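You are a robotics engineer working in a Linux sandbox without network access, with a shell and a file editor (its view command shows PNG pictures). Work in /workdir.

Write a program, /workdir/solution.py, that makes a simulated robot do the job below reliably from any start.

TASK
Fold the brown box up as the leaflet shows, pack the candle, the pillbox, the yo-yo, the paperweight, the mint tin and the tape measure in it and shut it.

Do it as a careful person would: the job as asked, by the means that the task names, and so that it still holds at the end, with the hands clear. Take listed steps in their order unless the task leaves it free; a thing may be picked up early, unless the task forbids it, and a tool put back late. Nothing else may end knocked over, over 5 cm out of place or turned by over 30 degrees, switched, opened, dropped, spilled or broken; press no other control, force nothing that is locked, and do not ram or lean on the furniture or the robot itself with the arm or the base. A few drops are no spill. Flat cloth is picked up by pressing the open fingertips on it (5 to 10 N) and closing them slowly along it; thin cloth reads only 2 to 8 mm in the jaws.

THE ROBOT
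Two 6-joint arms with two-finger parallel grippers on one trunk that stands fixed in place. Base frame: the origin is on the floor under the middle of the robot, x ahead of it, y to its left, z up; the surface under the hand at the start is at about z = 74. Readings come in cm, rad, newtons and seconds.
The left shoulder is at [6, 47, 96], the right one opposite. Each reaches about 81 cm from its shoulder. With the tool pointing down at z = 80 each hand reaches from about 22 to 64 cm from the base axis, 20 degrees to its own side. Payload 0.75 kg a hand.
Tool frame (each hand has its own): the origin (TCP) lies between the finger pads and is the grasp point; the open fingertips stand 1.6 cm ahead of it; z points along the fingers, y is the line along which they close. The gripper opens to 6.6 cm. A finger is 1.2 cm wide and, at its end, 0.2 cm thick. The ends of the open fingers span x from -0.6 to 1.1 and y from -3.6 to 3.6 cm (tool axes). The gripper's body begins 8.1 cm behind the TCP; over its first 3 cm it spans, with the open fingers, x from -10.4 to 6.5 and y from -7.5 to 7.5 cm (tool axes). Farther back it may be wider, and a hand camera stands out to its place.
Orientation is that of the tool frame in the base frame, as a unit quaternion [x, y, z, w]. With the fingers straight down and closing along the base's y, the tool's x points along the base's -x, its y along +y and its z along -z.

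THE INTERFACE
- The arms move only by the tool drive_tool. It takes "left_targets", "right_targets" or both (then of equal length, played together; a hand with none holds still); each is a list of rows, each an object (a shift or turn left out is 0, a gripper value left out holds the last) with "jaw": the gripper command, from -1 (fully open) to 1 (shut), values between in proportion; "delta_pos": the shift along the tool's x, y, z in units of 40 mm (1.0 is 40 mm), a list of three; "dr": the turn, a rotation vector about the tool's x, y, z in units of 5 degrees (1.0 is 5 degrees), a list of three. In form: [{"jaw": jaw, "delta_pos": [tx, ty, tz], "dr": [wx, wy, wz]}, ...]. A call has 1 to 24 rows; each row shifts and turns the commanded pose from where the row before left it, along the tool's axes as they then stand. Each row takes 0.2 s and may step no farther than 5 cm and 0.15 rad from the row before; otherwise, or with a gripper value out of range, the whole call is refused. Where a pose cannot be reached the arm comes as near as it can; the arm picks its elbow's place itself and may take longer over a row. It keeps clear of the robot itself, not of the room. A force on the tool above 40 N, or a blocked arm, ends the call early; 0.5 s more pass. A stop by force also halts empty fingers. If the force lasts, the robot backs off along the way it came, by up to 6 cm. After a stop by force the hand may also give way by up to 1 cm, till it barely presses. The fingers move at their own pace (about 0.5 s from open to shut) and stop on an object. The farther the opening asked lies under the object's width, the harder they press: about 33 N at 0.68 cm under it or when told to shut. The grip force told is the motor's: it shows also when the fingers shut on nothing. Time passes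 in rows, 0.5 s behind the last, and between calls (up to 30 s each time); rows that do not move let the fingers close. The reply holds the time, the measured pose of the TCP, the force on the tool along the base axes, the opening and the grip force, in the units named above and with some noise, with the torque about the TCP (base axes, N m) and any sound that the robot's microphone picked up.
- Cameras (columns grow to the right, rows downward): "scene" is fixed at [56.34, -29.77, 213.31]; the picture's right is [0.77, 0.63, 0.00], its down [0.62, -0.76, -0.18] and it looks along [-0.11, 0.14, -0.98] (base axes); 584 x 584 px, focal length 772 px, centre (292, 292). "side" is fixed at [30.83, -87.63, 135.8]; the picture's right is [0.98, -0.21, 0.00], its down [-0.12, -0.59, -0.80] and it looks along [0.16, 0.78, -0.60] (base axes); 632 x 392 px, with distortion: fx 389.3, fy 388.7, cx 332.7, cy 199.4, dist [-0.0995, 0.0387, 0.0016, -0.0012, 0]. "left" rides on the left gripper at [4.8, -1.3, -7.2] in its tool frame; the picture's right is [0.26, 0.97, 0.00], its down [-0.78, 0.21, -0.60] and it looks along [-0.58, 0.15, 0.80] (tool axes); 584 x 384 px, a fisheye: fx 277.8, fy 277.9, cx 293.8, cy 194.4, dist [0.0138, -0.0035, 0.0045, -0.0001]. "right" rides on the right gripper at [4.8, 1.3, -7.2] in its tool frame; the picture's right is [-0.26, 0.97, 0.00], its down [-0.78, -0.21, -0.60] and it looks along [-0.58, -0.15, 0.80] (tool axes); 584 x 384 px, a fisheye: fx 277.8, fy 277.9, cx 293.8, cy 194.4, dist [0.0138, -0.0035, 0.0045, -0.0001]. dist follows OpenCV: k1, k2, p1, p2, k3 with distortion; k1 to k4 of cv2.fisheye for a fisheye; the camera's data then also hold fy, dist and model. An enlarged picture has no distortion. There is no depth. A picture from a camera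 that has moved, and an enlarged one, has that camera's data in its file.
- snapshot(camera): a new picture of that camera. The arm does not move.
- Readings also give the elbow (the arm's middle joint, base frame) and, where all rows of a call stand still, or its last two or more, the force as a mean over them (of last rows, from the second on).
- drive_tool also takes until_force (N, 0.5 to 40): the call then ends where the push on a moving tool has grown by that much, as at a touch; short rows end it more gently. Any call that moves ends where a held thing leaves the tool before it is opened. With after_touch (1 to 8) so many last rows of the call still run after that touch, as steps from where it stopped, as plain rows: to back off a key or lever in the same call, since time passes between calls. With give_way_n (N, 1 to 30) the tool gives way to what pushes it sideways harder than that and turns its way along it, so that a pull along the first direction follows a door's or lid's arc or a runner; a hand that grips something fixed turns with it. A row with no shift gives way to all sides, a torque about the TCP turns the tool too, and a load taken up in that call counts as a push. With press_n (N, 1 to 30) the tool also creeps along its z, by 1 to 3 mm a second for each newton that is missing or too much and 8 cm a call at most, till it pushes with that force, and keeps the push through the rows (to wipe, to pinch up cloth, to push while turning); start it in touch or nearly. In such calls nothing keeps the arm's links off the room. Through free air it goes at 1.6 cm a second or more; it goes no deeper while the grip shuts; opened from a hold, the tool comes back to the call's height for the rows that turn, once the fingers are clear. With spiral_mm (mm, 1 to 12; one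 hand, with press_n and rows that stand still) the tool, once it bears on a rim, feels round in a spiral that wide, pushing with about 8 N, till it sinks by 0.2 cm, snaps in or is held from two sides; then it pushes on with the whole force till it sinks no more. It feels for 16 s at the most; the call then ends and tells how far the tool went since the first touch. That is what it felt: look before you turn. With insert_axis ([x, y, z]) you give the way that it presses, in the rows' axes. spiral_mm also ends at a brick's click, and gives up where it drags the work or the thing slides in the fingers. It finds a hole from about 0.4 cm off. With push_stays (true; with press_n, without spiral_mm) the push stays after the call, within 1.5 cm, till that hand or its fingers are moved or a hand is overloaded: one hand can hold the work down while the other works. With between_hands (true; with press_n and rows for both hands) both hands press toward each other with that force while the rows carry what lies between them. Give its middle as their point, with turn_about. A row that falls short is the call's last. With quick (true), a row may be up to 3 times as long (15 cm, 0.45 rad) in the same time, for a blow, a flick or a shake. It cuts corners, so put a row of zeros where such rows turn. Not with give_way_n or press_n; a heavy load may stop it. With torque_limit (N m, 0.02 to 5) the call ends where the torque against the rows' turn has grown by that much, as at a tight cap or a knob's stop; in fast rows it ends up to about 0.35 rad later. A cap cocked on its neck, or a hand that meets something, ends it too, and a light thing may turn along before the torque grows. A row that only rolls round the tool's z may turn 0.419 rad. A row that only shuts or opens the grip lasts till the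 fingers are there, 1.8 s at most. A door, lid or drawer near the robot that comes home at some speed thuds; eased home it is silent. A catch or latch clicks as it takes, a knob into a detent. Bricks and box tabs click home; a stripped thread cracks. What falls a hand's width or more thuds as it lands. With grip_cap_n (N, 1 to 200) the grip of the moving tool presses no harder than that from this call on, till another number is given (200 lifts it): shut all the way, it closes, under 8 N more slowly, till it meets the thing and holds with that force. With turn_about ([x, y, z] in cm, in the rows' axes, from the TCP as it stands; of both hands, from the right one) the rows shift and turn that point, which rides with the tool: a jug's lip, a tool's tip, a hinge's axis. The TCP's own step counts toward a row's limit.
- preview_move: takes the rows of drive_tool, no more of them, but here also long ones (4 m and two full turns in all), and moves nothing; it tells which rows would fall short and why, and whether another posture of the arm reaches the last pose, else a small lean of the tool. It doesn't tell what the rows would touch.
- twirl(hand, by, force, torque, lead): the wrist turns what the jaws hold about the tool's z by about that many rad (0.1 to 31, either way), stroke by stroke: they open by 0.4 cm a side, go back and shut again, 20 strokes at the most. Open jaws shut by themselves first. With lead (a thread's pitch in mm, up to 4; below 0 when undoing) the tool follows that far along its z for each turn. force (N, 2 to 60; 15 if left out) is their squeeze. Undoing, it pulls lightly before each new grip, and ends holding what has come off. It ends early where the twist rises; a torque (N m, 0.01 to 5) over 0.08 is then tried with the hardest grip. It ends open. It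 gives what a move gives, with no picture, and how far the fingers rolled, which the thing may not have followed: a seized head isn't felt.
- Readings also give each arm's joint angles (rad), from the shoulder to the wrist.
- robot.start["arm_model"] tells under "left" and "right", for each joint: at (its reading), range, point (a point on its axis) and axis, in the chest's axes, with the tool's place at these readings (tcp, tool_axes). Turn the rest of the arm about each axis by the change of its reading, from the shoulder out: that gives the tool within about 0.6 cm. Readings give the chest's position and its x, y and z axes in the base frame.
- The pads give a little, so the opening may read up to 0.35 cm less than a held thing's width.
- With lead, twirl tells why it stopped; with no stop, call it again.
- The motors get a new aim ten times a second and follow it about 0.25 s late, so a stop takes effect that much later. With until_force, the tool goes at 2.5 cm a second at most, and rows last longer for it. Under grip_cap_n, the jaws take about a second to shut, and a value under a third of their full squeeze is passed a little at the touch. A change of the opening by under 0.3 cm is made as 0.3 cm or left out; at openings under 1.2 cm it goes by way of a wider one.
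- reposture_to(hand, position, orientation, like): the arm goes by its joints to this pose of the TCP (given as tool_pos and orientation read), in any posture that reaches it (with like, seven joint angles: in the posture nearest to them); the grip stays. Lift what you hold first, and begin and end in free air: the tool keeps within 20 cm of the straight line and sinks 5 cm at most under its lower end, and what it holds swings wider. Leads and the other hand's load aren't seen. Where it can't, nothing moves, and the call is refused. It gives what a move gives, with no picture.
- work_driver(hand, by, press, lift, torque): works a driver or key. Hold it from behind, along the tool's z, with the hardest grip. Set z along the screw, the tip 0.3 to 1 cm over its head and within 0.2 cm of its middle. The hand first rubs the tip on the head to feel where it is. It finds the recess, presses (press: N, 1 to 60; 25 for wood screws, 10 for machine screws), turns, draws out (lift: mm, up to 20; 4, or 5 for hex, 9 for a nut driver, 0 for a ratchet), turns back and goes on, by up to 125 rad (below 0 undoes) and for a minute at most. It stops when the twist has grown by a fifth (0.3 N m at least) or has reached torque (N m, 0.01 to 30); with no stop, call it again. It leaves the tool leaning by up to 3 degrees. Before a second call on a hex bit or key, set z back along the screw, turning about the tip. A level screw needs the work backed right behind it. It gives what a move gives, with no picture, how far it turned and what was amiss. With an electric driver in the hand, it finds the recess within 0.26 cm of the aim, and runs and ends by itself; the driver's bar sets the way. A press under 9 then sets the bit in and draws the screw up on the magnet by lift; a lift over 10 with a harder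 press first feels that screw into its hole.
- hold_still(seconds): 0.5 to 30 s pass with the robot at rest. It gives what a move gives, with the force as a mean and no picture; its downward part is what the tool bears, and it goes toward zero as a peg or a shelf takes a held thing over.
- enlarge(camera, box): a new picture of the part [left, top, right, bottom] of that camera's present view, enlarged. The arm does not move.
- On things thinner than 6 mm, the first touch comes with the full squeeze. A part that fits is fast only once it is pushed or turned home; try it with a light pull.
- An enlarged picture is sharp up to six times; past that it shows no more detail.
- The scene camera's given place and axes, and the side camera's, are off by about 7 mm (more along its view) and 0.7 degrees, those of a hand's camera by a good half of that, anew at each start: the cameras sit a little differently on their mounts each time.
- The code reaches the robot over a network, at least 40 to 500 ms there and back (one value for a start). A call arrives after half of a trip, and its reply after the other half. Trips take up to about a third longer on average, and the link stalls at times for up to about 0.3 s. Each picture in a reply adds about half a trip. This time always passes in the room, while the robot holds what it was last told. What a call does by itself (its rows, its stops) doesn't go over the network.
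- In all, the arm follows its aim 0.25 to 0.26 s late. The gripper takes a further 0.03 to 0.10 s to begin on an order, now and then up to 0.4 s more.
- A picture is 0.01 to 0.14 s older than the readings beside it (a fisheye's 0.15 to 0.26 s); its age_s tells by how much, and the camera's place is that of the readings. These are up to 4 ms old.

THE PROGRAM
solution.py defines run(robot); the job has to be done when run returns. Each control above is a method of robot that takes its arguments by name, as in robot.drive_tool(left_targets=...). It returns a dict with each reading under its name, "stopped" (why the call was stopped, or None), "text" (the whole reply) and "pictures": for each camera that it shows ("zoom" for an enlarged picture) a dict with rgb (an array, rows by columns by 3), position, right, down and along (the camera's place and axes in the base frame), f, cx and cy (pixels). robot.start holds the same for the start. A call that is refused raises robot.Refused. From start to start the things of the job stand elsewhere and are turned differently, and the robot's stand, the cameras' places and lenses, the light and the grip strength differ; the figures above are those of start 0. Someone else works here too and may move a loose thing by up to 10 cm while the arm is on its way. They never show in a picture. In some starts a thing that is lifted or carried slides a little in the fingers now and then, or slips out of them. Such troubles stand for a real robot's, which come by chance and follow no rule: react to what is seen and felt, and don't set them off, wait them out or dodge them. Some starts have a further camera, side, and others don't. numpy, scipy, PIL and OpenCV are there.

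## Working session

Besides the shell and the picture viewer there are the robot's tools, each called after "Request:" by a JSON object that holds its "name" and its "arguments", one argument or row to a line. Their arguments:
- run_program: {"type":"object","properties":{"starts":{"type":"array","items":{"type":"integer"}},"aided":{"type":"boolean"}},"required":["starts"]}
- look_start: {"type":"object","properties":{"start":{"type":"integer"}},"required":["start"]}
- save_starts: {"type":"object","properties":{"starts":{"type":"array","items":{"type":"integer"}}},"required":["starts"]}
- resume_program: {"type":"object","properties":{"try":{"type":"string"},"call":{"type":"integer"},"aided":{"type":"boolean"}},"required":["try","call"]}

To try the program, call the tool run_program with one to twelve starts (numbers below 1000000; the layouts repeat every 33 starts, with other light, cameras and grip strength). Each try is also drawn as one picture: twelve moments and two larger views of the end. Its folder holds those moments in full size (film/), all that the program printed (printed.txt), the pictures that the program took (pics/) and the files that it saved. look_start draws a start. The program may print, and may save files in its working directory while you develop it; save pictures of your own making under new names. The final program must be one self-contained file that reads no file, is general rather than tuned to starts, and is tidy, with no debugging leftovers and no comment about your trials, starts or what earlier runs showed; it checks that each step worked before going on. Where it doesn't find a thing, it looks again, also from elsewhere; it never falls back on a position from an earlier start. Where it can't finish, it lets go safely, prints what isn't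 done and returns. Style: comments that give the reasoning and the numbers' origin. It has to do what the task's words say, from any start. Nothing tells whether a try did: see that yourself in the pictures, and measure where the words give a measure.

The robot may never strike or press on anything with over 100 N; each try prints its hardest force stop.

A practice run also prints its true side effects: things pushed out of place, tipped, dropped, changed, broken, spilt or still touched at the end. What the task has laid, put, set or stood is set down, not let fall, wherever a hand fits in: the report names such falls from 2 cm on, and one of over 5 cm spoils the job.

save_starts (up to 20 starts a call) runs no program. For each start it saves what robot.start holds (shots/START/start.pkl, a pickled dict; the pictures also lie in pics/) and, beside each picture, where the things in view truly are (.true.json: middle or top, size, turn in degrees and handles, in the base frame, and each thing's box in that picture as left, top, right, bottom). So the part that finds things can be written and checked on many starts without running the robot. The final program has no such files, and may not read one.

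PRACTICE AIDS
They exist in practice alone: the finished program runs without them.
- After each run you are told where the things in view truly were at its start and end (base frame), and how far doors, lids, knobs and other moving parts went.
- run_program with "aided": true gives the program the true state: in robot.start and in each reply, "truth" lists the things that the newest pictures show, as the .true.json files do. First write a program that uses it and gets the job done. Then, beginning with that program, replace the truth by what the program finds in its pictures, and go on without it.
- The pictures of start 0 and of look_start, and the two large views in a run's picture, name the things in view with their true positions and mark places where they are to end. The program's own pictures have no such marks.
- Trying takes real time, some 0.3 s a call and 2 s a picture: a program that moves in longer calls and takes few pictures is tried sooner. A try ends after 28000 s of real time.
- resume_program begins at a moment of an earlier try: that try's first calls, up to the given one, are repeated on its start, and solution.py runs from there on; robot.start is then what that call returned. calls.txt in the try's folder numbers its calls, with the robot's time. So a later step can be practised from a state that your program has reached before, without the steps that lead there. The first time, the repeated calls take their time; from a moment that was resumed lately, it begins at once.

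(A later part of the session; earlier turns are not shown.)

```bash
cd /workdir; cat s/e_fit.py
```

```text
# ------------------------------------------------------------------------------- fitting the box to pictures

class Lines:
    """The lines of the box that a camera should see, and how strongly its picture shows them."""

    def __init__(self, camera, box, panels=None):
        points, along = box.lines()
        wanted = np.tile((EDGE_HINGE == 0) | (box.edge_angles() > 25), 2)
        if panels is not None:
            wanted &= np.tile(np.isin(EDGE_PANEL, panels), 2)
        index = np.flatnonzero(wanted & ~camera.misses(points))
        sight = points[index] - camera.p
        index = index[box.cast(camera.p, unit(sight))[0] > np.linalg.norm(sight, axis=1) - 0.1]
        pixels = camera.project(points[index])
        tangent = unit(camera.project(points[index] + 0.02 * along[index]) - pixels + 1e-9)
        normal = tangent[:, ::-1] * (1, -1)
        # Card on one side only makes an outline, known by its colour; any other line is a change of shade.
        card = box.cast(camera.p, camera.rays(pixels[:, None] + normal[:, None] * vec(-2.5, -0.4, 0.4, 2.5)[:, None]))[1] >= 0
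        polarity = card[:, 1].astype(int) - card[:, 2]
        keep = np.where(polarity == 0, card[:, 0] & card[:, 3], (card[:, 0] != card[:, 3]) & camera.on_table(pixels))
        self.camera, self.index, self.polarity = camera, index[keep], polarity[keep]
        self.pixels, self.tangent, self.normal = pixels[keep], tangent[keep], normal[keep]
        self.panel = EDGE_PANEL[self.index % len(EDGE_PANEL)]

    def strength(self, radius):
        """Offsets across the lines, and at each of them the step in the picture; 1 is a clear edge."""
        offsets = np.arange(-radius - 1.5, radius + 1.6, 0.5)
        if not len(self.index):
            return offsets[3:-3], np.zeros((0, len(offsets) - 6))
        across = self.pixels[:, None] + self.normal[:, None] * offsets[:, None]
        profile = np.mean([sample(self.camera.features, across + k * self.tangent[:, None], np.nan)
                           for k in (-1.5, 0, 1.5)], 0)
        step = np.nan_to_num(profile[:, :-6] - profile[:, 6:])
        polarity = self.polarity[:, None]
        return offsets[3:-3], np.where(polarity, polarity * step[..., 0] / 0.3, abs(step[..., 1]) / 0.25)

    def nearest(self, radius):
        """For each line the offset of the nearest clear edge, and whether there is one."""
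        offsets, strength = self.strength(radius)
        best = (np.minimum(strength, 0.8) * np.exp(-0.5 * (offsets / radius) ** 2) + 0.1 * strength).argmax(1)
        peak = strength[np.arange(len(best)), best]
        weights = np.clip(strength - peak[:, None] / 2, 0, None) * (abs(offsets - offsets[best][:, None]) <= 2)
        return (weights * offsets).sum(1) / (weights.sum(1) + 1e-9), peak > 0.35

    def support(self, radius=1.5):
        """How well each line is borne out, from 0 to 1."""
        return np.clip(self.strength(radius)[1].max(1), 0, 1)

    def score(self):
        """Lines that lie on edges count for the shape, the more the closer; the others count against it."""
        offsets, strength = self.strength(3)
        close = (np.clip(strength, 0, 1) * np.exp(-0.5 * (offsets / 2.5) ** 2)).max(1) + 0.1 * np.tanh(strength[:, 6])
        return ((close - 0.4) * np.where(self.polarity, 1.0, 0.4)).sum()


class Fit(NamedTuple):
    box: Box
    camera: Camera
    count: int              # outline samples in view
    share: float            # of them, those that the picture bears out
    certainty: np.ndarray   # inverse covariance of the camera's shift and turn


def fit_edges(camera, box, radii, box_play=(0, 0), camera_play=(0, 0)):
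    """Adjust box and camera till the model's lines lie on the picture's edges.

    Edges are sought within each of `radii` pixels in turn. A play is how far place (cm) and turn (degrees)
    may be off; 0 holds them fixed."""
    play = np.r_[[camera_play[0]] * 3, [np.radians(camera_play[1])] * 3, [box_play[0]] * 2, box_play[1]]
    free = np.flatnonzero(play)

    def state(x):
        return (camera.placed(camera.p + x[:3], spin(x[3:6]) @ camera.R),
                box.moved(box.origin + vec(*x[6:8], 0), box.yaw + x[8]))

    def across(x, lines):
        seen_by, shape = state(x)
        return (seen_by.project(shape.lines()[0][lines.index]) * lines.normal).sum(1)

    x, certainty = np.zeros(len(play)), np.eye(len(free))
    for radius in radii:
        lines = Lines(*state(x))
        offset, found = lines.nearest(radius)
        trust = found * np.where(lines.polarity, 1.0, 0.5 if radius < 5 else 0.0)
        here = across(x, lines)
        slope = np.array([across(x + 0.001 * k, lines) - here for k in np.diag(play)[free]]).T / 0.001
        step, spread = np.zeros(len(free)), max(0.5, radius / 5)
        for _ in range(4):
            # Neighbouring samples err alike, so about six of them count as one.
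            weight = trust / (spread ** 2 + (slope @ step - offset) ** 2) / 6
            certainty = slope.T @ (slope * weight[:, None]) + np.eye(len(free))
            step = np.linalg.solve(certainty, slope.T @ (weight * offset) - x[free] / play[free])
        x[free] += step * play[free]
    lines = Lines(*state(x))
    borne = lines.support(1.0)[lines.polarity != 0] > 0.45
    return Fit(*state(x)[::-1], len(borne), borne.sum() / max(len(borne), 1),
               (certainty / np.outer(play[free], play[free]))[:6, :6])


def carried_by(hinge):
    """The panels that turn with this hinge."""
    family = [hinge]
    for name in HINGES:
        if PANELS[name].parent in family:
            family.append(name)
    return [NAMES.index(name) for name in family]


def likeliest(cameras, shapes, hinge):
    """Of several shapes that differ in what a hinge carries, the one whose lines the pictures show best."""
    # An unfolded ear lies in line with a wall's outline; unless that counts too, the ear takes the credit for it.
    panels = carried_by("floor" if hinge.endswith(" ear") else hinge)
    return max(shapes, key=lambda shape: sum(Lines(camera, shape, panels).score() for camera in cameras))


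def shapes_of(box, hinge):
    """The shapes to choose from when a hinge may stand anywhere."""
    if hinge == "front wall":
        # The strip bends at its top crease first, and at the inner one when that is square. Unless it is
        # rolled round the ears, it springs well back from upright.
        return [box.folded({hinge: wall, "wall top": min(bend, 88), "inner wall": max(bend - 88, 0)})
                for wall in range(0, 73, 6) for bend in range(0, 133, 12)] + [box.folded(ROLLED)]
    if hinge == "back wall":
        # Both creases spring back by half unless the tuck holds them; one that is unbroken stays flat.
        sprung = [(wall, lid) for wall in range(0, 55, 3) for lid in range(0, 49, 6) if lid < wall + 10]
        held = [(wall, lid) for wall in (84, 87, 90) for lid in range(66, 94, 6)]
        return [box.folded({hinge: wall, "lid": lid}) for wall, lid in sprung + held if box.angles["lid"] > 4 or not lid]
    # A crease that was bent well never lies flat again.
    return [box.folded({hinge: angle}) for angle in range(0, 112, 3) if angle > 0.5 * box.angles[hinge] - 15]


def place_box(scene, box):
    """The box's place in a scene picture, given about how it is folded and turned."""
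    anew = fit_edges(scene, find_box(scene, box, np.arange(-12, 13, 3))[0], (14, 9, 6, 4, 3), box_play=(1.5, 3))
    # Where the arms hide much, a wrong place can match the silhouette; the old place then fits the lines better.
    unmoved = fit_edges(scene, box, (4, 3), box_play=(0.5, 1))
    return max(anew, unmoved, key=lambda fit: Lines(scene, fit.box).score())


def read_box(scene, slant, box, hinges):
    """The box's place and folds, starting from what they were; `hinges` may have changed a lot.

    From above, a flap that lies flat looks like one that is raised by 25 degrees; the hand camera's slanting
    view tells them apart."""
    def cameras():
        return scene, fit_edges(slant, box, (6, 4, 3), camera_play=(0.25, 0.5)).camera

    box = place_box(scene, box).box
    for _ in range(2 * bool(hinges)):       # a wrong shape is misplaced, and a misplaced box is misread
        for hinge in hinges:
            box = likeliest(cameras(), shapes_of(box, hinge), hinge)
        box = fit_edges(scene, box, (9, 6, 4, 3), box_play=(1, 2)).box
    if "back wall" in hinges and box.angles["lid"] > 60:
        for _ in range(2):      # the slanting view is set anew by the first choice
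            box = likeliest(cameras(), [box] + [box.folded({**TUCKED, "lid": k}) for k in range(76, 93, 4)], "floor")
    both = cameras()
    for changes in ((0, 4, -4, 8, -8, 12, -12), (0, 1.5, -1.5)):    # a crease's friction lets it rest so far apart
        for hinge in box.loose_hinges():
            box = likeliest(both, [box.folded({hinge: box.angles[hinge] + k}) for k in changes], hinge)
    return fit_edges(scene, box, (3, 2, 2), box_play=(0.5, 1))


# --------------------------------------------------------------------------------------------- calibration

class Sighting(NamedTuple):
    """A hand camera's pose as the readings give it, and as found from the blank's outline."""
    hand: str
    q: np.ndarray
    given: Pose
    found: Pose
    weight: np.ndarray


def true_camera(hand, q, given, zero, mount):
    read, true = forward(hand, q), forward(hand, q + zero)
    return Pose(true.p + true.R @ (read.R.T @ (given.p - read.p) + mount[:3]),
                true.R @ spin(mount[3:]) @ read.R.T @ given.R)


def sighting_of(hand, q, given, fit):
    # The gears' backlash adds about 0.06 cm and 0.004 rad to what the picture leaves open.
    covariance = np.linalg.inv(fit.certainty) + np.diag([0.06 ** 2] * 3 + [0.004 ** 2] * 3)
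    return Sighting(hand, q, given, Pose(fit.camera.p, fit.camera.R), np.linalg.cholesky(np.linalg.inv(covariance)).T)


def calibrate(arms, sightings, pivot):
    """Find the joints' zero errors and the cameras' mounts that explain the sightings.

    The blank's place is known from the scene camera only, so all that was found from it may be off by a shift
    and a turn on the table; the function that puts this right is returned."""
    # How far each may be off: arm joints, wrist joints, the mount's place and turn; then that shift and turn.
    play = np.r_[np.tile(np.repeat([0.015, 0.04, 0.6, 0.01], 3), 2), 2, 2, 2]
    first = {arm.hand: 12 * k for k, arm in enumerate(arms)}

    def put_right(pose, x):
        return pose.turned(turn(UP, x[26]), pivot).shifted(vec(*x[24:26], 0))

    def errors(scaled):
        x, gaps = scaled * play, [scaled]
        for seen in sightings:
            model = true_camera(seen.hand, seen.q, seen.given, *x[first[seen.hand]:][:12].reshape(2, 6))
            found = put_right(seen.found, x)
            gaps.append(seen.weight @ np.r_[model.p - found.p, rotation_vector(model.R @ found.R.T)])
        return np.concatenate(gaps)

    guess = np.r_[np.ravel([(arm.zero, arm.mount) for arm in arms]), 0, 0, 0]
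    best = least_squares(errors, guess / play, loss="soft_l1", f_scale=2, ftol=1e-3).x * play
    for arm in arms:
        arm.zero, arm.mount = best[first[arm.hand]:][:12].reshape(2, 6)
        arm.stand()
    return lambda pose: put_right(pose, best)
```

```bash
cd /workdir; cat s/i_job.py; cat w/dev.py; cat w/build.sh
```

```text
# ------------------------------------------------------------------------------------------------- the job

# Calibration views in the blank's frame: fingertips (x, y, z), turn about the vertical, lean toward -y and +x.
VIEWS = {"right": [(-5, 0, 17, 0, 0, 0), (-3, -5, 11, -69, 0, 0), (3, 5, 10, -34, 23, 11), (1, -3, 10, 69, 17, -17),
                   (5, 7, 11, 126, -6, 23), (-5, 7, 9, 57, -17, 11), (-5, -10, 9, 11, 11, -23), (7, -5, 9, 137, 23, 0)],
         "left": [(-3, 21, 17, 0, 0, -11), (-1, 17, 11, -57, 11, -17), (1, 11, 11, -34, 23, -29),
                  (-3, 19, 10, -126, 17, -6), (-1, 9, 11, -92, 6, -34), (-7, 15, 10, 34, -6, -23),
                  (3, 19, 10, 69, 23, -17), (5, 17, 10, -137, 29, -17)]}


def view_poses(hand):
    return [hand_at(vec(x, y, z), -UP, Y, WIDE).turned(spin(np.radians([b, -a, 0])) @ turn(UP, heading), vec(x, y, z))
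            for x, y, z, heading, a, b in VIEWS[hand]]


def parking_places(hand, target):
    """Poses close to the shoulder and high over the table, from which the hand's camera looks at the target."""
    places = [shoulder(hand) + turn(UP, SIDE[hand] * heading) @ vec(out, 0, -4)
              for heading in range(-45, 76, 15) for out in (27, 33)]
    toward = [unit((target - tips) * (1, 1, 0)) for tips in places]
    return [hand_at(tips, way * sin(32) - UP * cos(32), np.cross(UP, way), WIDE) for tips, way in zip(places, toward)]


class Job:
    def __init__(self, robot):
        self.rig = Rig(robot)
        self.right, self.left = self.rig.arms
        self.arms = {arm.hand: arm for arm in self.rig.arms}
        self.whole = Camera(robot.start["pictures"]["scene"], self.rig.bodies())    # kept at its true pose
        self.given_R = self.whole.R
        self.box = Box((42, -15, TABLE), 0)
        self.room, self.overviews, self.sightings = None, [], []
        self.steps = [Fold("far side", 78, 66, 155), Fold("near side", 78, 66, 155),
                      Ear("near", "front"), Ear("near", "back"), Ear("far", "back"), Ear("far", "front"),
                      Fold("wall top", 24, 18, 58), RaiseFront(), RollFront(),
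                      Fold("far wing", 90, 82, 172), Fold("near wing", 90, 82, 172), Fold("tuck", 63, 55, 128),
                      BackEars(), RaiseBack(), Pack(), Shut()]

    def note(self, text):
        pass

    # ---- seeing

    def scene(self, points=None):
        """A scene picture at the camera's true pose: all of it, or enlarged round the points."""
        camera = self.rig.picture("scene", self.room, None if points is None else self.whole.frame_round(points))
        return camera.placed(self.whole.p, self.whole.R @ self.given_R.T @ camera.R)

    def hand_view(self, arm):
        camera = self.rig.picture(arm.hand, self.room)
        given = Pose(camera.p, camera.R)
        return camera.placed(*true_camera(arm.hand, arm.joints(), given, arm.zero, arm.mount)[:2]), given

    def surround(self, spare):
        edges = self.box.edges()[::8]
        return np.concatenate([edges + spare * k for k in (X, -X, Y, -Y)])

    def other(self, arm):
        return self.left if arm is self.right else self.right

    def park(self, arm, points, kept_free, watching=False):
        """Take a hand to where it hides none of the points and keeps out of the balls `kept_free`."""
        def cost(pose):
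            q = arm.solve(pose)
            body, room = body_of(arm.hand, q), (self.room.ease if self.room else ease)(arm.hand, pose.p, pose.R)
            blocked = gap_between(arm.sweep(pose), self.other(arm).body()) < 0
            return (30 * hidden_by(body, self.whole.p, points).mean() + 5 * (room < 0) + 20 * blocked
                    + max(10 - gap_between(body, kept_free), 0) + abs(q - arm.joints())[:3].sum() / 4
                    + watching * np.linalg.norm(pose.p - self.box.origin) / 40)

        place = min(parking_places(arm.hand, points.mean(0)), key=cost)
        if np.linalg.norm(place.p - arm.goal.p) > 1:
            arm.unload()
            arm.cap = 200
            arm.travel(place, self.headroom())

    def clear_view(self, points, watching=None):
        """Take the hands up and out of the scene camera's view of these points; one may be wanted to watch."""
        for arm in sorted(self.rig.arms, key=lambda k: k is watching):
            if arm is watching or not arm.is_up() or hidden_by(arm.body(), self.whole.p, points).any():
                self.park(arm, points, self.other(arm).body(), arm is watching)

    def travel(self, arm, pose):
        """Take a hand to `pose`; the other arm makes way unless it is at work."""
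        other, sweep = self.other(arm), arm.sweep(pose)
        if other.is_up() and gap_between(sweep, other.body()) < 6:
            self.park(other, self.surround(1), sweep)
        arm.unload()
        arm.cap = 200
        arm.travel(pose, self.headroom())

    def headroom(self):
        return max(self.box.edges()[:, 2].max() - TABLE + 4, 9)

    def look(self, hinges=(), earlier=None):
        """Find the box and the angles of its creases anew; `hinges` may have changed a lot.

        Where the picture belies the shape that a step should have left, the `earlier` one is tried as well."""
        for attempt, box in enumerate([self.box, earlier or self.box] * 2):
            self.clear_view(self.surround(1 + 5 * attempt), self.right)
            if attempt:
                self.box = find_box(self.scene(), box, np.arange(-45, 46, 3))[0]
            fit = read_box(self.scene(self.surround(4)), self.hand_view(self.right)[0], self.box, hinges)
            if fit.share > 0.6 and fit.camera.shows(fit.camera.project(fit.box.edges())).mean() > 0.9:
                self.box = fit.box
                return
        raise Unfinished("the box is not to be seen")

    def box_has_moved(self):
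        """Check, past the arms, whether somebody has moved the box while they were on their way."""
        fit = place_box(self.scene(self.surround(10)), self.box)
        moved = fit.share > 0.5 and np.linalg.norm(fit.box.edges() - self.box.edges(), axis=1).mean() > 0.6
        if moved:
            self.box = fit.box
        return moved

    def glance(self):
        if self.box_has_moved():
            raise Snag("the box has moved")

    def support(self, point):
        """Height of the surface that a thing stands on there."""
        if self.box.holds(point):
            return TABLE + CARD
        return TABLE + BOARD_TOP * (self.room.grid.look_up(self.room.off_board, point) < 0)

    def open_to_search(self, view, things):
        """The cells of a view that lie on the table, clear of the baskets and of the things that are found."""
        points = view.grid.points(TABLE + THING_TOP + 1)
        apart = [np.linalg.norm((points - thing.foot)[..., :2], axis=-1) > 2.4 for thing in things.values()]
        return np.logical_and.reduce(apart + [self.room.clearance(points) > 1, self.room.support(points) > 0])

    def find_things(self):
        """The things by name. Those that the first picture misses are sought farther, then from the hands,
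        and at last as having fallen over."""
        floor = self.box.point(np.array([(x, y, 0) for x in (-10, 10) for y in (-9, 9)]))
        places = np.r_[floor[:, :2], self.room.grid.xy[self.room.off_board < 0]]
        things, views, missing = {}, [], KINDS
        for spare, arm in ((5, None), (16, None), (16, self.left), (16, self.right)):
            low, high = places.min(0) - spare, places.max(0) + spare
            region = Grid(low + 4, high - 2, 3).points(TABLE + 2).reshape(-1, 3)
            self.clear_view(region, arm)
            views.append(TopView(self.hand_view(arm)[0] if arm else self.scene(region), low, high, TABLE + 2.6))
            things.update(views[-1].find(missing, self.open_to_search(views[-1], things), self.support))
            missing = [kind for kind in KINDS if kind.name not in things]
            if not missing:
                break
        for kind in missing:
            foot = views[1].find_fallen(kind, self.open_to_search(views[1], things), self.support)[0].foot
            near = Grid(foot[:2] - 6, foot[:2] + 6, 2).points(TABLE + 2).reshape(-1, 3)
            self.clear_view(near)
            view = TopView(self.scene(near), foot[:2] - 7, foot[:2] + 7, TABLE + 2.6)
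            thing, score = view.find_fallen(kind, self.open_to_search(view, things), self.support)
            self.note(f"lift fallen {kind.name} {thing[1:]} {thing.kind.width} {score:.2f}")
            if score > 0.6:        # the things score 0.85 or more, stray edges up to 0.55
                things[kind.name] = thing
        return things

    def survey(self):
        """Find the blank, and from its outline the true pose of the scene camera."""
        for attempt in range(4):
            self.overviews.append(self.scene() if attempt else self.whole)
            self.box, score = find_box(self.overviews[-1], self.box, np.arange(-180, 180, 3))
            self.clear_view(self.surround(3) if score > 1 else Grid((25, -55), (60, 25), 5).points(TABLE).reshape(-1, 3))
            self.overviews.append(self.scene())
            self.box = find_box(self.overviews[-1], self.box, np.arange(-180, 180, 3))[0]
            camera = self.scene(self.surround(4))
            fit = fit_edges(camera, self.box, (16, 10, 6, 4, 3, 2, 2), box_play=(2, 3), camera_play=(1.0, 0.7))
            if fit.share > 0.7:
                self.box = fit.box
                self.whole = self.whole.placed(fit.camera.p, fit.camera.R @ camera.R.T @ self.whole.R)
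                self.blank = self.box
                self.map_room()
                return
        raise Unfinished("the blank is not to be seen")

    def map_room(self):
        self.room = Room([camera.placed(self.whole.p, self.whole.R) for camera in self.overviews], self.blank)

    def calibrate(self, arm):
        """Look at the blank from many sides to learn where the hand truly is."""
        views = view_poses(arm.hand)
        for k in range(2 * len(views)):
            seen = sum(sighting.hand == arm.hand for sighting in self.sightings)
            if k >= len(views) and seen >= 6:
                break
            pose = eased(arm.hand, self.world(views[k % len(views)].shifted(3 * UP * (k // len(views)))), spare=1)
            if self.room.ease(arm.hand, pose.p, pose.R) < 0:
                continue
            self.travel(arm, pose)
            arm.settle(0.1, 1)
            camera, given = self.hand_view(arm)
            if self.box_has_moved():
                self.look()
                continue
            fit = fit_edges(camera, self.box, (40, 30, 20, 14, 9, 6, 4, 3, 3), camera_play=(1, 4))
            if fit.count >= 40 and fit.share > 0.75:
                self.sightings.append(sighting_of(arm.hand, arm.joints(), given, fit))
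                self.put_right(calibrate(self.rig.arms, self.sightings, self.box.origin))
        if sum(sighting.hand == arm.hand for sighting in self.sightings) < 4:
            raise Unfinished(f"the {arm.hand} hand's camera does not find the blank")

    def put_right(self, change):
        self.sightings = [seen._replace(found=change(seen.found)) for seen in self.sightings]
        self.whole = self.whole.placed(*change(Pose(self.whole.p, self.whole.R))[:2])
        self.box, self.blank = (box.put(change(Pose(box.origin, box.R))) for box in (self.box, self.blank))

    # ---- working

    def world(self, pose):
        return self.box.world(pose)

    def way(self, need):
        return best_way(self.room, self.box, need)

    def hover(self, arm, pose, rise=7.0, glance=True):
        """Bring a hand over a pose of the box frame."""
        self.travel(arm, eased(arm.hand, self.world(pose).shifted(rise * UP), spare=-0.25))
        if glance:
            self.glance()

    def attempt(self, work, hinges=()):
        before = self.box
        try:
            work()
        except Snag as snag:
            print(f"Stopped ({snag}); looking again.")
            for arm in self.rig.arms:
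                self.room.caution += 1.0 * (not arm.in_step)
                arm.back_off()
        self.look(hinges, before)

    def make_room(self, needs, later):
        for _ in range(3):
            carry = Carry(self.room, self.box)
            place = better_place(self.room, self.box, needs, later, carry)
            if place is None:
                return
            self.attempt(lambda: carry.run(self, place))

    def work_through(self, step, later):
        self.room.caution = 0.0
        for _ in range(step.tries):
            if step.done(self):
                return
            self.make_room(step.needs(self.box), [need for other in later for need in other.needs(self.box)])
            self.attempt(lambda: step.run(self), step.hinges)
        if not (step.done(self) or step.will_do(self)):
            raise Unfinished(f"{step.name} does not take")

    def prepare(self):
        self.survey()
        self.calibrate(self.right)
        self.look()
        sides = self.steps[:2]
        # The left hand is calibrated about where it will work, over the blank's front.
        self.make_room([Need("left", {0: [hand_at(vec(-2, 14, 3), -UP, Y)]})],
                       [need for step in sides for need in step.needs(self.box)])
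        self.calibrate(self.left)
        self.map_room()
        self.look()
        # The handier side goes first; once it stands, the blank is easily carried by it.
        here = place_of(self.room, self.box)
        self.steps[:2] = sorted(sides, key=lambda step: -min(here.suit(step.needs(self.box))[0], 1.5))

    def run(self):
        try:
            self.prepare()
            while self.steps:
                self.work_through(self.steps[0], self.steps[1:3])
                self.steps.pop(0)
        except (Unfinished, Snag, self.rig.robot.Refused) as trouble:
            print(f"Giving up: {trouble}. Not done: {', '.join(step.name for step in self.steps)}.")
            for arm in self.rig.arms:
                arm.back_off()


def run(robot):
    Job(robot).run()


# =============================================================== DEV
import pickle, builtins, traceback, time, os
np.set_printoptions(precision=2, suppress=True, linewidth=200)
_log = open('out.txt', 'w')
def print(*a): builtins.print(*a, file=_log, flush=True)
def tname(h): return 'brown box ' + h.replace('far', 'left').replace('near', 'right').replace('wing', 'lid wing').replace('tuck', 'lid flap')
def short(h): return {'front wall': 'F', 'wall top': 'T', 'inner wall': 'I', 'back wall': 'B', 'lid': 'L', 'tuck': 'K'}.get(h) or ''.join(w[0] for w in h.split())
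_call = Rig.call
def call(self, control, **k):
    r = _call(self, control, **k); self.n = getattr(self, 'n', 0) + 1
    if 'truth' in r:
        self.newest = {x['name'] for x in r['truth']}; self.truth = {**getattr(self, 'truth', {}), **{x['name']: x for x in r['truth']}}
    if control == 'drive_tool' and r.get('stopped'): print('   STOP', self.n, r['stopped'][11:70]); builtins.print('STOP', r['stopped'], file=_trace)
    if 'out of reach' in r['text']: print('   ', self.n, [l[:200] for l in r['text'].split('\n') if 'out of reach' in l])
    for l in re.findall(r'heard:.*', r['text']): print('   ', self.n, l[:80])
    return r
Rig.call = call
_trace = open('trace.txt', 'w'); JOB = []
def extra(arm, b, goal):
    T = getattr(arm.rig, 'truth', None); st = getattr(JOB[0], 'step', None)
    if not T or 'brown box' not in T: return []
    h = st.hinges[-1] if st and st.hinges else 'lid'
    return ['r', (np.degrees(rotation_vector(arm.pose().R @ goal.R.T)) @ b.R).round(1), 'box', b.local(vec(*T['brown box']['centre']))[:2].round(1), T['brown box'].get('tilt'), T.get(tname(h), {}).get('now')]
_send = Arm.send
def send(self, rows, quick):
    goal = self.goal
    try: return _send(self, rows, quick)
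    finally:
        b = JOB[0].box; builtins.print(self.rig.n, f'{self.rig.reply["time_s"]:.0f}', self.hand[0], len(rows), 'Q' * quick, b.local(goal.tips), 'e', (self.pose().tips - goal.tips) @ b.R, 'F', vec(*self.read('ft_force')).round(), f'p{np.linalg.norm(self.push):.0f} w{self.opening:.1f}/{self.read("width")} f{self.read("finger_force")}',
            *extra(self, b, goal), 'way', self.way.round().astype(int), 't', self.trim.round(1), file=_trace, flush=True)
Arm.send = send
_pic = Rig.picture
def picture(self, camera, room, part=None):
    c = _pic(self, camera, room, part); c.raw = dict(next(iter(self.reply['pictures'].values()))); c.name = camera; return c
Rig.picture = picture
def keep(c): return dict(raw=c.raw, p=c.p, R=c.R, bodies=c.bodies, name=c.name)
def plain(b): return (b.origin, b.yaw, dict(b.angles))
ARM = ('zero', 'mount', 'way', 'trim', 'aimed', 'push', 'opening', 'cap', 'cap_sent', 'in_step')
class Dev(Job):
    def __init__(self, robot):
        JOB.append(self); self.k = 0; self.tb = None; self.data = None
        if not RESUME:
            super().__init__(robot); self.whole.raw = robot.start['pictures']['scene']; self.whole.name = 'scene'; self.rig.n = 0
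            self.rig.truth = {x['name']: x for x in robot.start.get('truth', [])}; return
        s = pickle.load(open('/workdir/runs/' + RESUME, 'rb')); robot.start['pictures'] = {'scene': s['whole']['raw']}
        super().__init__(robot); cam = lambda d: Camera(d['raw'], d['bodies']).placed(d['p'], d['R'])
        self.whole = cam(s['whole']); self.whole.raw = s['whole']['raw']; self.whole.name = 'scene'
        self.box, self.blank = Box(*s['box']), Box(*s['blank']); self.tb = s['tb']; self.saved = s['overviews']
        self.overviews = [cam(d) for d in s['overviews']]; self.map_room()
        names = [k.name for k in self.steps]; self.steps = self.steps[[k[:7] if s['step'][:7] == 'packing' or FROM else k for k in names].index(FROM[:7] or (s['step'][:7] if s['step'][:7] == 'packing' else s['step'])):]
        self.rig.n, self.rig.truth, self.rig.clicks = s['n'], s['truth'], s['clicks']
        for h, a in self.arms.items():
            a.__dict__.update(s[h][0]); a.sent, a.goal = Pose(*s[h][1]), Pose(*s[h][2])
    def mark(self, step):
        s = dict(whole=keep(self.whole), box=plain(self.box), blank=plain(self.blank), tb=self.tb, step=step.name, n=self.rig.n, truth=self.rig.truth, clicks=self.rig.clicks,
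                 overviews=self.saved if RESUME else [keep(c) for c in self.overviews])
        for h, a in self.arms.items(): s[h] = ({k: getattr(a, k) for k in ARM}, tuple(a.sent), tuple(a.goal))
        pickle.dump(s, open(f'state_{self.rig.n}.pkl', 'wb'))
    def true_box(self):
        T = self.rig.truth; t = T['brown box']; b = Box((*t['centre'][:2], TABLE), t['yaw'] % 360 - 180, {h: T.get(tname(h), {}).get('now', 0) for h in HINGES})
        if tname('lid') in T:
            p = b.local(vec(*T[tname('lid')]['pivot'])); a = np.degrees(np.arctan2(p[2] - .15, -8.65 - p[1])); b.angles['back wall'] = a if a > 4 else 0
        return b
    def store(self, kind, c, **more):
        self.k += 1
        pickle.dump(dict(kind=kind, cam=keep(c), box=plain(self.box), truth=self.rig.truth, newest=getattr(self.rig, 'newest', None), n=self.rig.n, tb=self.tb, **more), open(f'd{self.k:03d}_{kind}.pkl', 'wb'))
    def scene(self, points=None):
        self.last = super().scene(points); return self.last
    def hand_view(self, arm):
        r = super().hand_view(arm); self.slant = r[0]; return r
    def look(self, hinges=(), earlier=None):
        before = plain(self.box)
        try: super().look(hinges, earlier)
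        finally: self.store('look', self.last, before=before, hinges=hinges, slant=keep(self.slant))
        A = self.box.angles; t = self.true_box() if self.rig.truth else None
        fr = lambda h: t and tname('lid' if h == 'back wall' else h) in self.rig.newest
        off = lambda h: fr(h) and abs(t.angles[h] - A[h]) > 3
        print(f'  look {self.rig.n} t{self.rig.reply["time_s"]:.0f}', self.box.origin[:2].round(1), round(self.box.yaw), *(['err', np.r_[self.box.origin[:2] - t.origin[:2], self.box.yaw - t.yaw].round(1)] if t and VERBOSE else []),
              ' '.join(f'{short(h)}{A[h]:.0f}' + (f'/{t.angles[h]:.0f}' if fr(h) else '') for h in HINGES if h in hinges or abs(A[h] - before[2][h]) > 3 or off(h)))
    def box_has_moved(self):
        b = self.box; m = super().box_has_moved()
        if m: print('   glance', self.rig.n, (self.box.origin - b.origin)[:2], self.box.yaw - b.yaw); self.store('glance', self.last)
        return m
    def find_things(self):
        self.mark(self.step); F = super().find_things(); self.store('things', self.last); T = self.rig.truth
        print('  things', ' '.join(f'{k.name[:4]}' + ('?' if k.name not in F else (str(self.box.local(F[k.name].foot)[:2].round(1)) if self.box.holds(F[k.name].foot) or VERBOSE > 1 else '') + (f' e{e:.1f}' if (e := np.linalg.norm(F[k.name].foot[:2] - T[k.name]['centre'][:2]) if k.name in T else 0) > .6 else '')) for k in KINDS))
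        return F
    def note(self, text):
        if text[:4] == 'lift': return print(text[4:])
        if not self.rig.truth: return
        c = self.rig.picture('scene', None, self.whole.frame_round(self.box.point(vec(0, 3, 5) + np.array([[-12, -10, 0], [12, 10, 0], [-12, 10, 0], [12, -10, 0]])))); t = self.true_box()
        print('    ', text, ' '.join(f'{short(h)}{t.angles[h]:.0f}' for h in HINGES if tname(h) in self.rig.newest or h == 'back wall'), self.box.local(t.origin)[:2].round(1), 'tilt', self.rig.truth['brown box'].get('tilt'),
              'err', (self.right.pose().p - self.right.goal.p).round(1), self.box.local(self.left.pose().tips).round(1))
    def calibrate(self, arm):
        super().calibrate(arm); print('cal', arm.hand, len(self.sightings), np.degrees(arm.zero), arm.mount[:3], 't', self.rig.reply['time_s'])
    def prepare(self):
        if not RESUME: super().prepare()
        self.begun = True
    def way(self, need):
        w = super().way(need); e = place_of(self.room, self.box).ease(need.hand, need.ways[w])[0]
        if e < .4 or w != next(iter(need.ways)): print('   way', need.hand[0], w, round(e, 1))
        return w
    def work_through(self, step, later):
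        self.mark(step); print('STEP', self.rig.n, step.name)
        if UNTIL and step.name.startswith(UNTIL): raise SystemExit
        self.snags = 0; self.step = step
        if RESUME and FROM[:8] == 'packing+' and isinstance(step, Pack): step.set_in = {k.name for k in KINDS[:int(FROM[8:] or 6)]}
        super().work_through(step, later)
    def attempt(self, work, hinges=()):
        def w():
            try: work()
            except Snag:
                self.snags = getattr(self, 'snags', 0) + 1
                if self.snags > (6 if isinstance(getattr(self, 'step', 0), Pack) else 2) and VERBOSE > 1: print(traceback.format_exc()[-500:]); raise SystemExit
                raise
        super().attempt(w, hinges)
_carry = Carry.run
def carry_run(self, job, place): print('  carry to', place.origin[:2], place.yaw); _carry(self, job, place)
Carry.run = carry_run
_take = Pack.take
def take(self, job, thing, move):
    R = move.pick.R; print('  move', job.rig.n, thing.kind.name, move.hand, thing.foot[:2].round(1), '->', move.put.tips[:2].round(1), 'pitch', round(np.degrees(np.arccos(min(-R[2, 2], 1)))), 'packs' * move.packs)
    try: m = _take(self, job, thing, move)
    finally: job.store('hand', job.slant, thing=(thing.kind.name, thing.foot, thing.heading))
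    print('     seen', (m.pick.p - move.pick.p)[:2], 'w', job.arms[move.hand].read('width')); return m
Pack.take = take
_slide = Pack.slide
def slide(job, a, b): print('  slide', job.rig.n, job.box.local(a.tips).round(1), job.box.local(b.tips).round(1)); _slide(job, a, b)
Pack.slide = staticmethod(slide)
def run(robot):
    try: Dev(robot).run()
    except SystemExit: pass
    except Exception: print(traceback.format_exc()[-900:])
def front_note(job, text, save=False):
    c = job.rig.picture('scene', None, job.whole.frame_round(job.box.point(np.array([[-10, 7, 2], [10, 10, 5.]])), 2)); T = job.rig.truth
    print('    ', text, ' '.join(f'{short(h)}{T[tname(h)]["now"]:.0f}' for h in HINGES if tname(h) in job.rig.newest), 'w', job.left.read('width'), job.left.read('finger_force'), 'tips', job.box.local(job.left.pose().tips), 'box', job.box.local(vec(*T['brown box']['centre'])))
#!/bin/bash
# build.sh [TRUST] [RESUME] [UNTIL]
cd /workdir; cat s/*.py w/dev.py > solution.py
printf 'VERBOSE=%s\nRESUME="%s"\nUNTIL="%s"\nFROM="%s"\n' "${1:-1}" "$2" "$3" "$4" >> solution.py
python3 -c "exec(open('/workdir/solution.py').read())"; rm -f out.txt
```

```bash
cd /workdir; sed -n 1,380p s/g_steps.py
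```

```text
# ------------------------------------------------------------------------------------------- folding steps
# All poses here are in the box frame. A step tells what room it needs, works, and is judged by the next look.

class Step:
    name = ""
    hinges = ()     # creases that the step may change a lot, in the order in which to look for them
    tries = 4

    def done(self, job):
        raise NotImplementedError

    def will_do(self, job):
        """Whether the job can go on although the tries are used up."""
        return False

    def needs(self, box):
        raise NotImplementedError

    def run(self, job):
        raise NotImplementedError


def blend(keys, count):
    """`count` + 1 rows spread evenly through a table of key rows."""
    places = np.linspace(0, len(keys) - 1, count + 1)
    return np.array([np.interp(places, range(len(keys)), column) for column in np.transpose(keys)]).T


def tipped(degrees):
    """Fingers pointing down and by this much toward the box's front."""
    return vec(0, sin(degrees), -cos(degrees))


class Pin:
    """A hand that holds the box down by pressing on a spot of it."""

    def __init__(self, hand, spot, pitches, opening):
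        # The fingers close across the box, which turns the hand's bulky side away from the other hand.
        self.need = Need(hand, {k: [hand_at(spot, tipped(k), SIDE[hand] * X, opening)] for k in pitches})

    def press(self, job, glance=False):
        arm, pose = job.arms[self.need.hand], self.need.ways[job.way(self.need)][0]
        job.hover(arm, pose, glance=glance)
        arm.line(job.world(pose), step=1.5)
        arm.bear(23)


class Flap(NamedTuple):
    hinge: np.ndarray
    out: np.ndarray
    length: float
    sign: int


FLAPS = {"far side": Flap(PANELS["far side"].hinge, X, 4.55, -1),
         "near side": Flap(PANELS["near side"].hinge, -X, 4.55, 1),
         "far wing": Flap(PANELS["far wing"].hinge, X, 3.79, -1),
         "near wing": Flap(PANELS["near wing"].hinge, -X, 3.79, 1),
         "tuck": Flap(PANELS["tuck"].hinge, -Y, 3.74, -1),
         "wall top": Flap(vec(0, 13.5, CARD / 2), Y, 4.62, 1)}      # its two creases act as one


def bend_of(box):
    return box.angles["wall top"] + box.angles["inner wall"]


def resting(bent):
    """The angle to which a crease springs back after it was bent so far."""
    return max(0.55 * bent - 4.6, 0)


class Fold(Step):
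    """Fold a flap with one hand: the inner fingertip holds the card down, the outer finger folds."""
    tries = 14
    ROLL = 48           # the hand rolls outward no farther, or its finger rail meets the table
    PAD_LEAN = 6        # a finger's inner face falls back from its tip by this angle

    def __init__(self, hinge, wanted, least, bend_to):
        """The flap is to rest at `wanted` degrees, for which it is bent to `bend_to`."""
        self.name, self.hinges, self.flap = f"folding the {hinge}", (hinge,), FLAPS[hinge]
        self.wanted, self.least, self.bend_to = wanted, least, bend_to
        self.felt = 0.0         # where the flap rests, going by how far the jaws carried it
        self.deeper = 0.02      # by how much the outer fingertip is pressed in farther than the inner one
        self.firmly = 14.5      # grip that keeps the edge from slipping off the outer fingertip as the crease breaks
        flap, signs = self.flap, (self.flap.sign, -self.flap.sign)
        self.lifting = Need("right", {
            (sign, lean, top): [self.pose(0.8, k, flap.length + 0.8, sign, lean) for k in (-6, top / 2, top)]
            for lean in (0, 10, -10) for top in (45, 40) for sign in signs})
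        self.pinching = Need("right", {(sign, lean): [self.pose(*k, sign, lean) for k in (
            (1.5, 0, WIDE), (1.5, 24, 5.5), (1.5, self.ROLL, 5), (3.9, 0, WIDE), (3.9, self.ROLL, 1))]
            for sign in signs for lean in (0, 10, -10, 18, -18)})

    def angle(self, box):
        """Pictures tell small angles only to about 10 degrees; there the feel decides, unless they belie it."""
        seen = bend_of(box) if self.hinges == ("wall top",) else box.angles[self.hinges[0]]
        return seen if seen >= 30 else self.felt if self.felt < 40 else 0.0

    def done(self, job):
        return self.angle(job.box) >= self.wanted

    def will_do(self, job):
        return self.angle(job.box) >= self.least

    def lies_flat(self, box):
        return self.angle(box) < 9      # the edge is then too low for a pad to get under it

    def needs(self, box):
        return [self.lifting, self.pinching] if self.lies_flat(box) else [self.pinching]

    def run(self, job):
        (self.lift if self.lies_flat(job.box) else self.pinch)(job, job.right)

    def pose(self, inset, roll, width, sign, lean, opening=None, rise=0.0):
        """The inner fingertip stands `inset` inside the crease."""
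        tip = self.flap.hinge - self.flap.out * inset + UP * CARD / 2
        # A fingertip that rolls or leans stands on its edge or corner, a little higher.
        raised = tip + UP * (rise + 0.15 * sin(roll) + 0.6 * abs(sin(lean)))
        return straddle(raised, self.flap.out, roll, width, sign, opening).pitched(lean * sign, tip)

    def lift(self, job, arm):
        """Pinch the flat flap between its cut edge and a fingertip inside its crease, and roll it up."""
        sign, lean, top = job.way(self.lifting)
        width, self.felt = min(self.flap.length + 2.1, WIDE), 0.0
        # Both tips have to bear: the inner one to hold by friction, the outer one to get all of the 3 mm edge.
        step_down = CARD - 0.03 + self.deeper
        roll = -np.degrees(step_down / width)

        def pose(roll, gap=width, opening=None, rise=0.0):
            inset = (width + gap) / 2 - self.flap.length - 0.45     # the outer tip starts 0.45 cm off the edge
            return job.world(self.pose(inset, roll, gap, sign, lean, opening, rise + max(-sin(roll) * gap - CARD, 0)))

        job.hover(arm, job.box.own(pose(roll, opening=width)))
        arm.line(pose(roll, rise=0.6))
        arm.settle()
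        arm.push = -5 * UP
        arm.line(pose(roll), step=0.4)
        arm.bear(27)
        for _ in range(2):
            roll -= np.degrees(step_down / width + sign * arm.pose().R[2, 1])
            arm.follow([pose(roll)] * 2)
        # While both tips share the push, a harder grip would drag the inner one over the card.
        held = arm.grip(0, cap=11)
        job.note(f"lift H{held}")
        if self.hinges == ("wall top",) and held < self.flap.length + 0.4:
            self.deeper -= 0.03     # the inner wall's crease must not break first; the other would then stay flat
            raise Snag("the inner fingertip slid over the crease")
        # The crease resists most just before it breaks, and more so if hurried, so the first rows are short.
        for goal, rows in ((4, 3), (14, 4), (22, 2), (30, 2), (top, 3)):
            arm.ease_off()
            arm.follow(pose(k, held) for k in np.linspace(roll, goal, rows + 1)[1:])
            roll, arm.cap = goal, self.firmly
            job.note(f"lift{arm.read('width'):.1f}/{arm.read('ft_force')[2]:.0f}")
            if arm.read("width") < min(held, self.flap.length + 0.5) - 0.5 - roll / 60:
                break
            self.felt = resting(1.3 * (roll + 3))       # the flap is a shorter lever than the pinch, and turns more
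        if self.felt < 5 and self.hinges != ("wall top",):
            self.deeper, self.firmly = min(self.deeper + 0.02, 0.04), min(self.firmly + 1.5, 19)
        arm.unload(rise=0.5)
        arm.cap = 200
        arm.follow(job.world(self.pose(0, k, gap, sign, lean, gap, 0.6))
                   for k, gap in blend([(roll, arm.read("width")), (min(roll, 10), WIDE)], 4)[1:])

    def pinch_plan(self, inset, start):
        """Rows of flap angle, hand roll and opening that keep the flap's edge on one spot of the outer pad."""
        def outer_face(angle):      # root, direction and edge, seen from the inner fingertip
            way = vec(cos(angle), sin(angle))
            root = vec(inset + way[1] * CARD / 2, -(way[0] + 1) * CARD / 2)
            return root, way, root + self.flap.length * way

        spot, roll, rows = min(outer_face(start)[2][1], 2.2), 0.0, []
        for angle in np.linspace(start, self.bend_to, int(max(self.bend_to - start, 0) / 5) + 2):
            edge = outer_face(min(angle, 125))[2]
            follows = np.arctan2(edge[1], edge[0]) - np.arcsin(min(spot / np.linalg.norm(edge), 0.99))
            roll = min(self.ROLL, max(roll, np.degrees(follows)))
            hand = np.array([(cos(roll), sin(roll)), (-sin(roll), cos(roll))])
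            root, way, edge = (hand @ k for k in outer_face(angle))
            width = edge[0] - max(edge[1], 0) * np.tan(np.radians(self.PAD_LEAN))
            if root[1] < 0 < way[1] - 1e-3:     # past upright it is the fingertip that bears on the face
                width = max(width * (edge[1] > 0), root[0] - way[0] * root[1] / way[1])
            # With the flap nearly in line with the pinch, closing would only crush it.
            if rows and (width < 0.5 or (roll == self.ROLL and angle - roll < 42 and angle < 95)):
                break
            rows.append((angle, roll, width))
        return np.array(rows)

    def pinch(self, job, arm):
        """Stand the inner fingertip inside the crease and close the outer finger over the raised flap."""
        sign, lean = job.way(self.pinching)
        start, self.felt = min(self.angle(job.box), 100), 0.0
        if start >= self.wanted - 4:
            self.wanted -= 2        # a crease that comes this near may have given all it can
        inset = min(3.9, WIDE - 0.5 - self.flap.length * cos(start) - sin(start) * CARD / 2)
        plan = self.pinch_plan(inset, start)
        _, roll, width = plan[0]

        def pose(roll, width, opening, rise=0.0):
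            return self.pose(inset, roll, width, sign, lean, opening, rise)

        job.hover(arm, pose(roll, WIDE, WIDE))
        arm.line(job.world(pose(roll, WIDE, WIDE, 0.5)))
        arm.settle(0.12, 2)
        arm.push = -5 * UP
        arm.line(job.world(pose(roll, WIDE, WIDE)))
        arm.bear(22)
        arm.cap = 10
        arm.follow(job.world(pose(roll, *k)) for k in blend([(WIDE, WIDE), (width, width - 0.8)], 3)[1:])
        stalled = 0.4 + np.clip(arm.read("width") - width, 0, 0.5)      # the jaws may be off the plan from the start
        for first in range(1, len(plan), 5):
            # The jaws are asked for less than the plan so that they press; the flap holds them back by `lag`.
            part, lag = plan[first:first + 5], np.clip(arm.read("width") - arm.opening, 0, 0.8)
            asked = np.maximum(part[:, 2] - np.where(part[:, 0] < 100, 0.8, 0.3), 0)
            arm.cap = 10 if part[0, 0] < 100 else 20
            arm.ease_off()
            arm.follow(job.world(pose(roll, min(k + lag, width), k)) for (_, roll, width), k in zip(part, asked))
            angle, roll, width = part[-1]
            if arm.read("width") > width + stalled:
                break
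            if arm.read("finger_force") > 3:
                self.felt = resting(angle)
        arm.unload(rise=0.4)
        arm.cap = 200
        arm.follow(job.world(pose(roll, gap, gap, 0.4))
                   for roll, gap in blend([(roll, arm.read("width")), (15, WIDE)], 8)[1:])


class Ear(Step):
    """Turn an ear in: one fingertip stands on the floor and the other swings the ear round it.

    The outer finger leans away at first so that it pushes low; a push at the top would fold the side over."""
    # Heading of the outer finger, roll, opening, share of the lean.
    SWING = blend([(-38, 6, 6.6, 1), (-20, 5, 6.3, 1), (0, 4, 5.3, 0.75), (18, 4, 3.9, 0.33), (33, 4, 2.5, 0),
                   (40, 4, 1.0, 0)], 20)

    def __init__(self, end, place):
        self.name, self.hinges = f"turning the {end} {place} ear in", (f"{end} side", f"{end} {place} ear")
        self.along, self.inward = (Y if place == "front" else -Y), -ENDS[end] * X
        self.tip = self.along * 5.8 - self.inward * (HALF_WIDTH - 2.2) + UP * CARD
        self.need = Need("right", {(lean, sign): [self.pose(row, lean, sign) for row in self.SWING[::4]]
                                   for lean in (24, 20) for sign in (1, -1)})

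    def pose(self, row, lean, sign, width=None):
        heading, roll, planned, share = row
        tip, width = self.tip + UP * 0.5 * sin(lean * share), width or planned
        pose = straddle(tip, self.along * cos(heading) + self.inward * sin(heading), roll, width, sign, width)
        return pose.pitched(-lean * share * sign * self.inward[0] * self.along[1], tip)

    def done(self, job):
        return job.box.angles[self.hinges[1]] >= 55

    def will_do(self, job):
        return job.box.angles[self.hinges[1]] >= 42

    def needs(self, box):
        return [self.need]

    def run(self, job):
        arm, way = job.right, job.way(self.need)
        start, aside = self.pose(self.SWING[0], *way), 0.3 * self.along - 1.1 * self.inward
        job.hover(arm, start.shifted(aside))
        arm.line(job.world(start.shifted(aside + 0.6 * UP)))
        arm.line(job.world(start.shifted(0.5 * UP)), step=0.6)
        arm.settle(0.15, 2)
        arm.push = -5 * UP
        arm.line(job.world(start))
        arm.bear(21)
        arm.cap = 8
        for last in range(4, len(self.SWING), 4):
            arm.ease_off()
            arm.follow(job.world(self.pose(row, *way)) for row in self.SWING[last - 3:last + 1])
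            if arm.read("width") > self.SWING[last, 2] + 0.5:
                break
        arm.follow(job.world(self.pose(self.SWING[last - k], *way, min(WIDE, self.SWING[last, 2] + k)))
                   for k in range(1, 5))
        arm.cap = 200


FRONT_HINGE = PANELS["front wall"].hinge


class RaiseFront(Step):
    """The left finger gets under the bent-up inner wall and swings the whole strip up; the right pins the floor.

    It pushes 7.8 cm from the hinge, since a shorter lever bends the wall's top crease instead."""
    name, hinges = "raising the front wall", ("front wall",)

    def __init__(self):
        self.pin = Pin("right", vec(4, -2, CARD), (20,), 4)
        self.need = Need("left", {(roll, pitch): [self.pose(*k, pitch) for k in [(11.4, 2.5, -40), (10, 0.5, -40)]
                                                  + self.stroke(roll)[4::2] + self.retreat(roll)]
                                  for pitch in (0, -8, 8) for roll in (-12, -26, -40)})

    @staticmethod
    def stroke(roll):
        """Fingertip from the hinge (y, z) and the hand's roll, which ends as given."""
        return [(8.2, 0.5, -40), (7.9, 1.6, -40)] + [(7.8 * cos(k), 7.8 * sin(k), end) for k, end
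                                                     in np.linspace((22, -40), (106, roll), 7)]

    @staticmethod
    def retreat(roll):
        return [(3, 7.8, min(roll, -25)), (6, 7.5, min(roll, -25)), (8, 12, -20)]

    @staticmethod
    def pose(y, z, roll, pitch):
        tip = FRONT_HINGE + vec(0, y, z)
        return straddle_outer(tip, Y, roll, 5.5, 1, 5.5).pitched(pitch, tip)

    def done(self, job):
        return job.box.angles["front wall"] >= 32

    def needs(self, box):
        return [self.pin.need, self.need]

    def run(self, job):
        arm, (roll, pitch) = job.left, job.way(self.need)
        end = max(job.box.front_profile()[0][2, 0], 7.5) + 0.7

        def through(*rows, step):
            arm.line(*(job.world(self.pose(*row, pitch)) for row in rows), step=step)

        self.pin.press(job, glance=True)
        job.hover(arm, self.pose(end + 1.5, 2.5, -40, pitch), glance=False)
        through((end + 1.5, 2.5, -40), (end, 0.5, -40), step=2.5)
        arm.settle()
        through(*self.stroke(roll), step=0.7)
        through(*self.retreat(roll), step=2.5)


class RollFront(Step):
    """The left hand tips the inner wall over and squeezes the roll shut, then presses its tabs into the slots.

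    The right holds a side wall upright: its ear then stops the front wall at 90 degrees, as the roll needs."""
    name, hinges = "rolling the inner wall into its slots", ("front wall",)
    # Inner fingertip from the hinge (y, z) and opening.
    OVER = [(3.5, 6.7, 4), (1.5, 7.3, 4), (-0.5, 7.4, 4)]
    DOWN = [(-2, 7.1, 4.3), (-3.1, 6.1, 4.8), (-3.5, 4.8, 5.2)]
    IN = [(-3.5, 3.4, 5.2), (-3.1, 2.4, 4.4), (-2.9, 2.2, 3.4)]
    # The tabs scrape over the floor, so the squeeze has to act low, yet with the fingertips off the floor.
    LOW = [(-2.5, 1.8, 2.8), (-2.4, 1.1, 2.8), (-2.4, 0.6, 2.8)]
    SQUEEZE = [(-2.4 + 0.2 * k, 0.6, 2.7 - 0.3 * k) for k in range(1, 9)]
    THICK = ROLL_TOP + CARD

    def __init__(self):
        self.holding = Need("right", {0: [self.hold(90), self.hold(90).shifted(5 * UP)]})
        keys = [(7, 6.3, 4), self.OVER[-1], self.IN[0], self.LOW[-1], self.SQUEEZE[-1]]
        self.need = Need("left", {pitch: [self.pose(*k, pitch) for k in keys] for pitch in (0, -6, 6, -12, 12)})
        self.pressing = Need("left", {(k, sign): [hand_at(vec(0, HALF_DEPTH - 0.5, RIM), tipped(-k), sign * X, 5)]
                                      for k in (0, 10) for sign in (-1, 1)})
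        self.presses = 0

    @staticmethod
    def hold(angle):
        return hand_at(PANELS["near side"].hinge - 4 * Y + 1.8 * vec(-cos(angle), 0, sin(angle)), -UP, X)

    def pose(self, y, z, opening, pitch, x=-2.0):
        tip = FRONT_HINGE + vec(x, y, z + 0.5 * abs(sin(pitch)))
        return straddle(tip, Y, 0, max(opening, self.THICK), 1, opening).pitched(pitch, tip)

    def done(self, job):
        return job.box.has(ROLLED) and job.rig.clicks >= 2

    def will_do(self, job):
        return job.box.has(ROLLED)

    def needs(self, box):
        return [self.need] if box.has(ROLLED) else [self.holding, self.need]

    def run(self, job):
        arm, pitch, x = job.left, job.way(self.need), -2.0
        if job.box.has(ROLLED):
            # A tab that stayed out is worked on from right above it.
            self.presses += 1
            x = 4.0 * (-1) ** self.presses
            job.hover(arm, self.pose(*self.LOW[0], pitch, x))
            arm.line(job.world(self.pose(*self.LOW[0], pitch, x)))
        else:
            job.rig.clicks = 0
            self.roll(job, pitch)
        if self.squeeze(job, pitch, x) and job.rig.clicks < 2:
```

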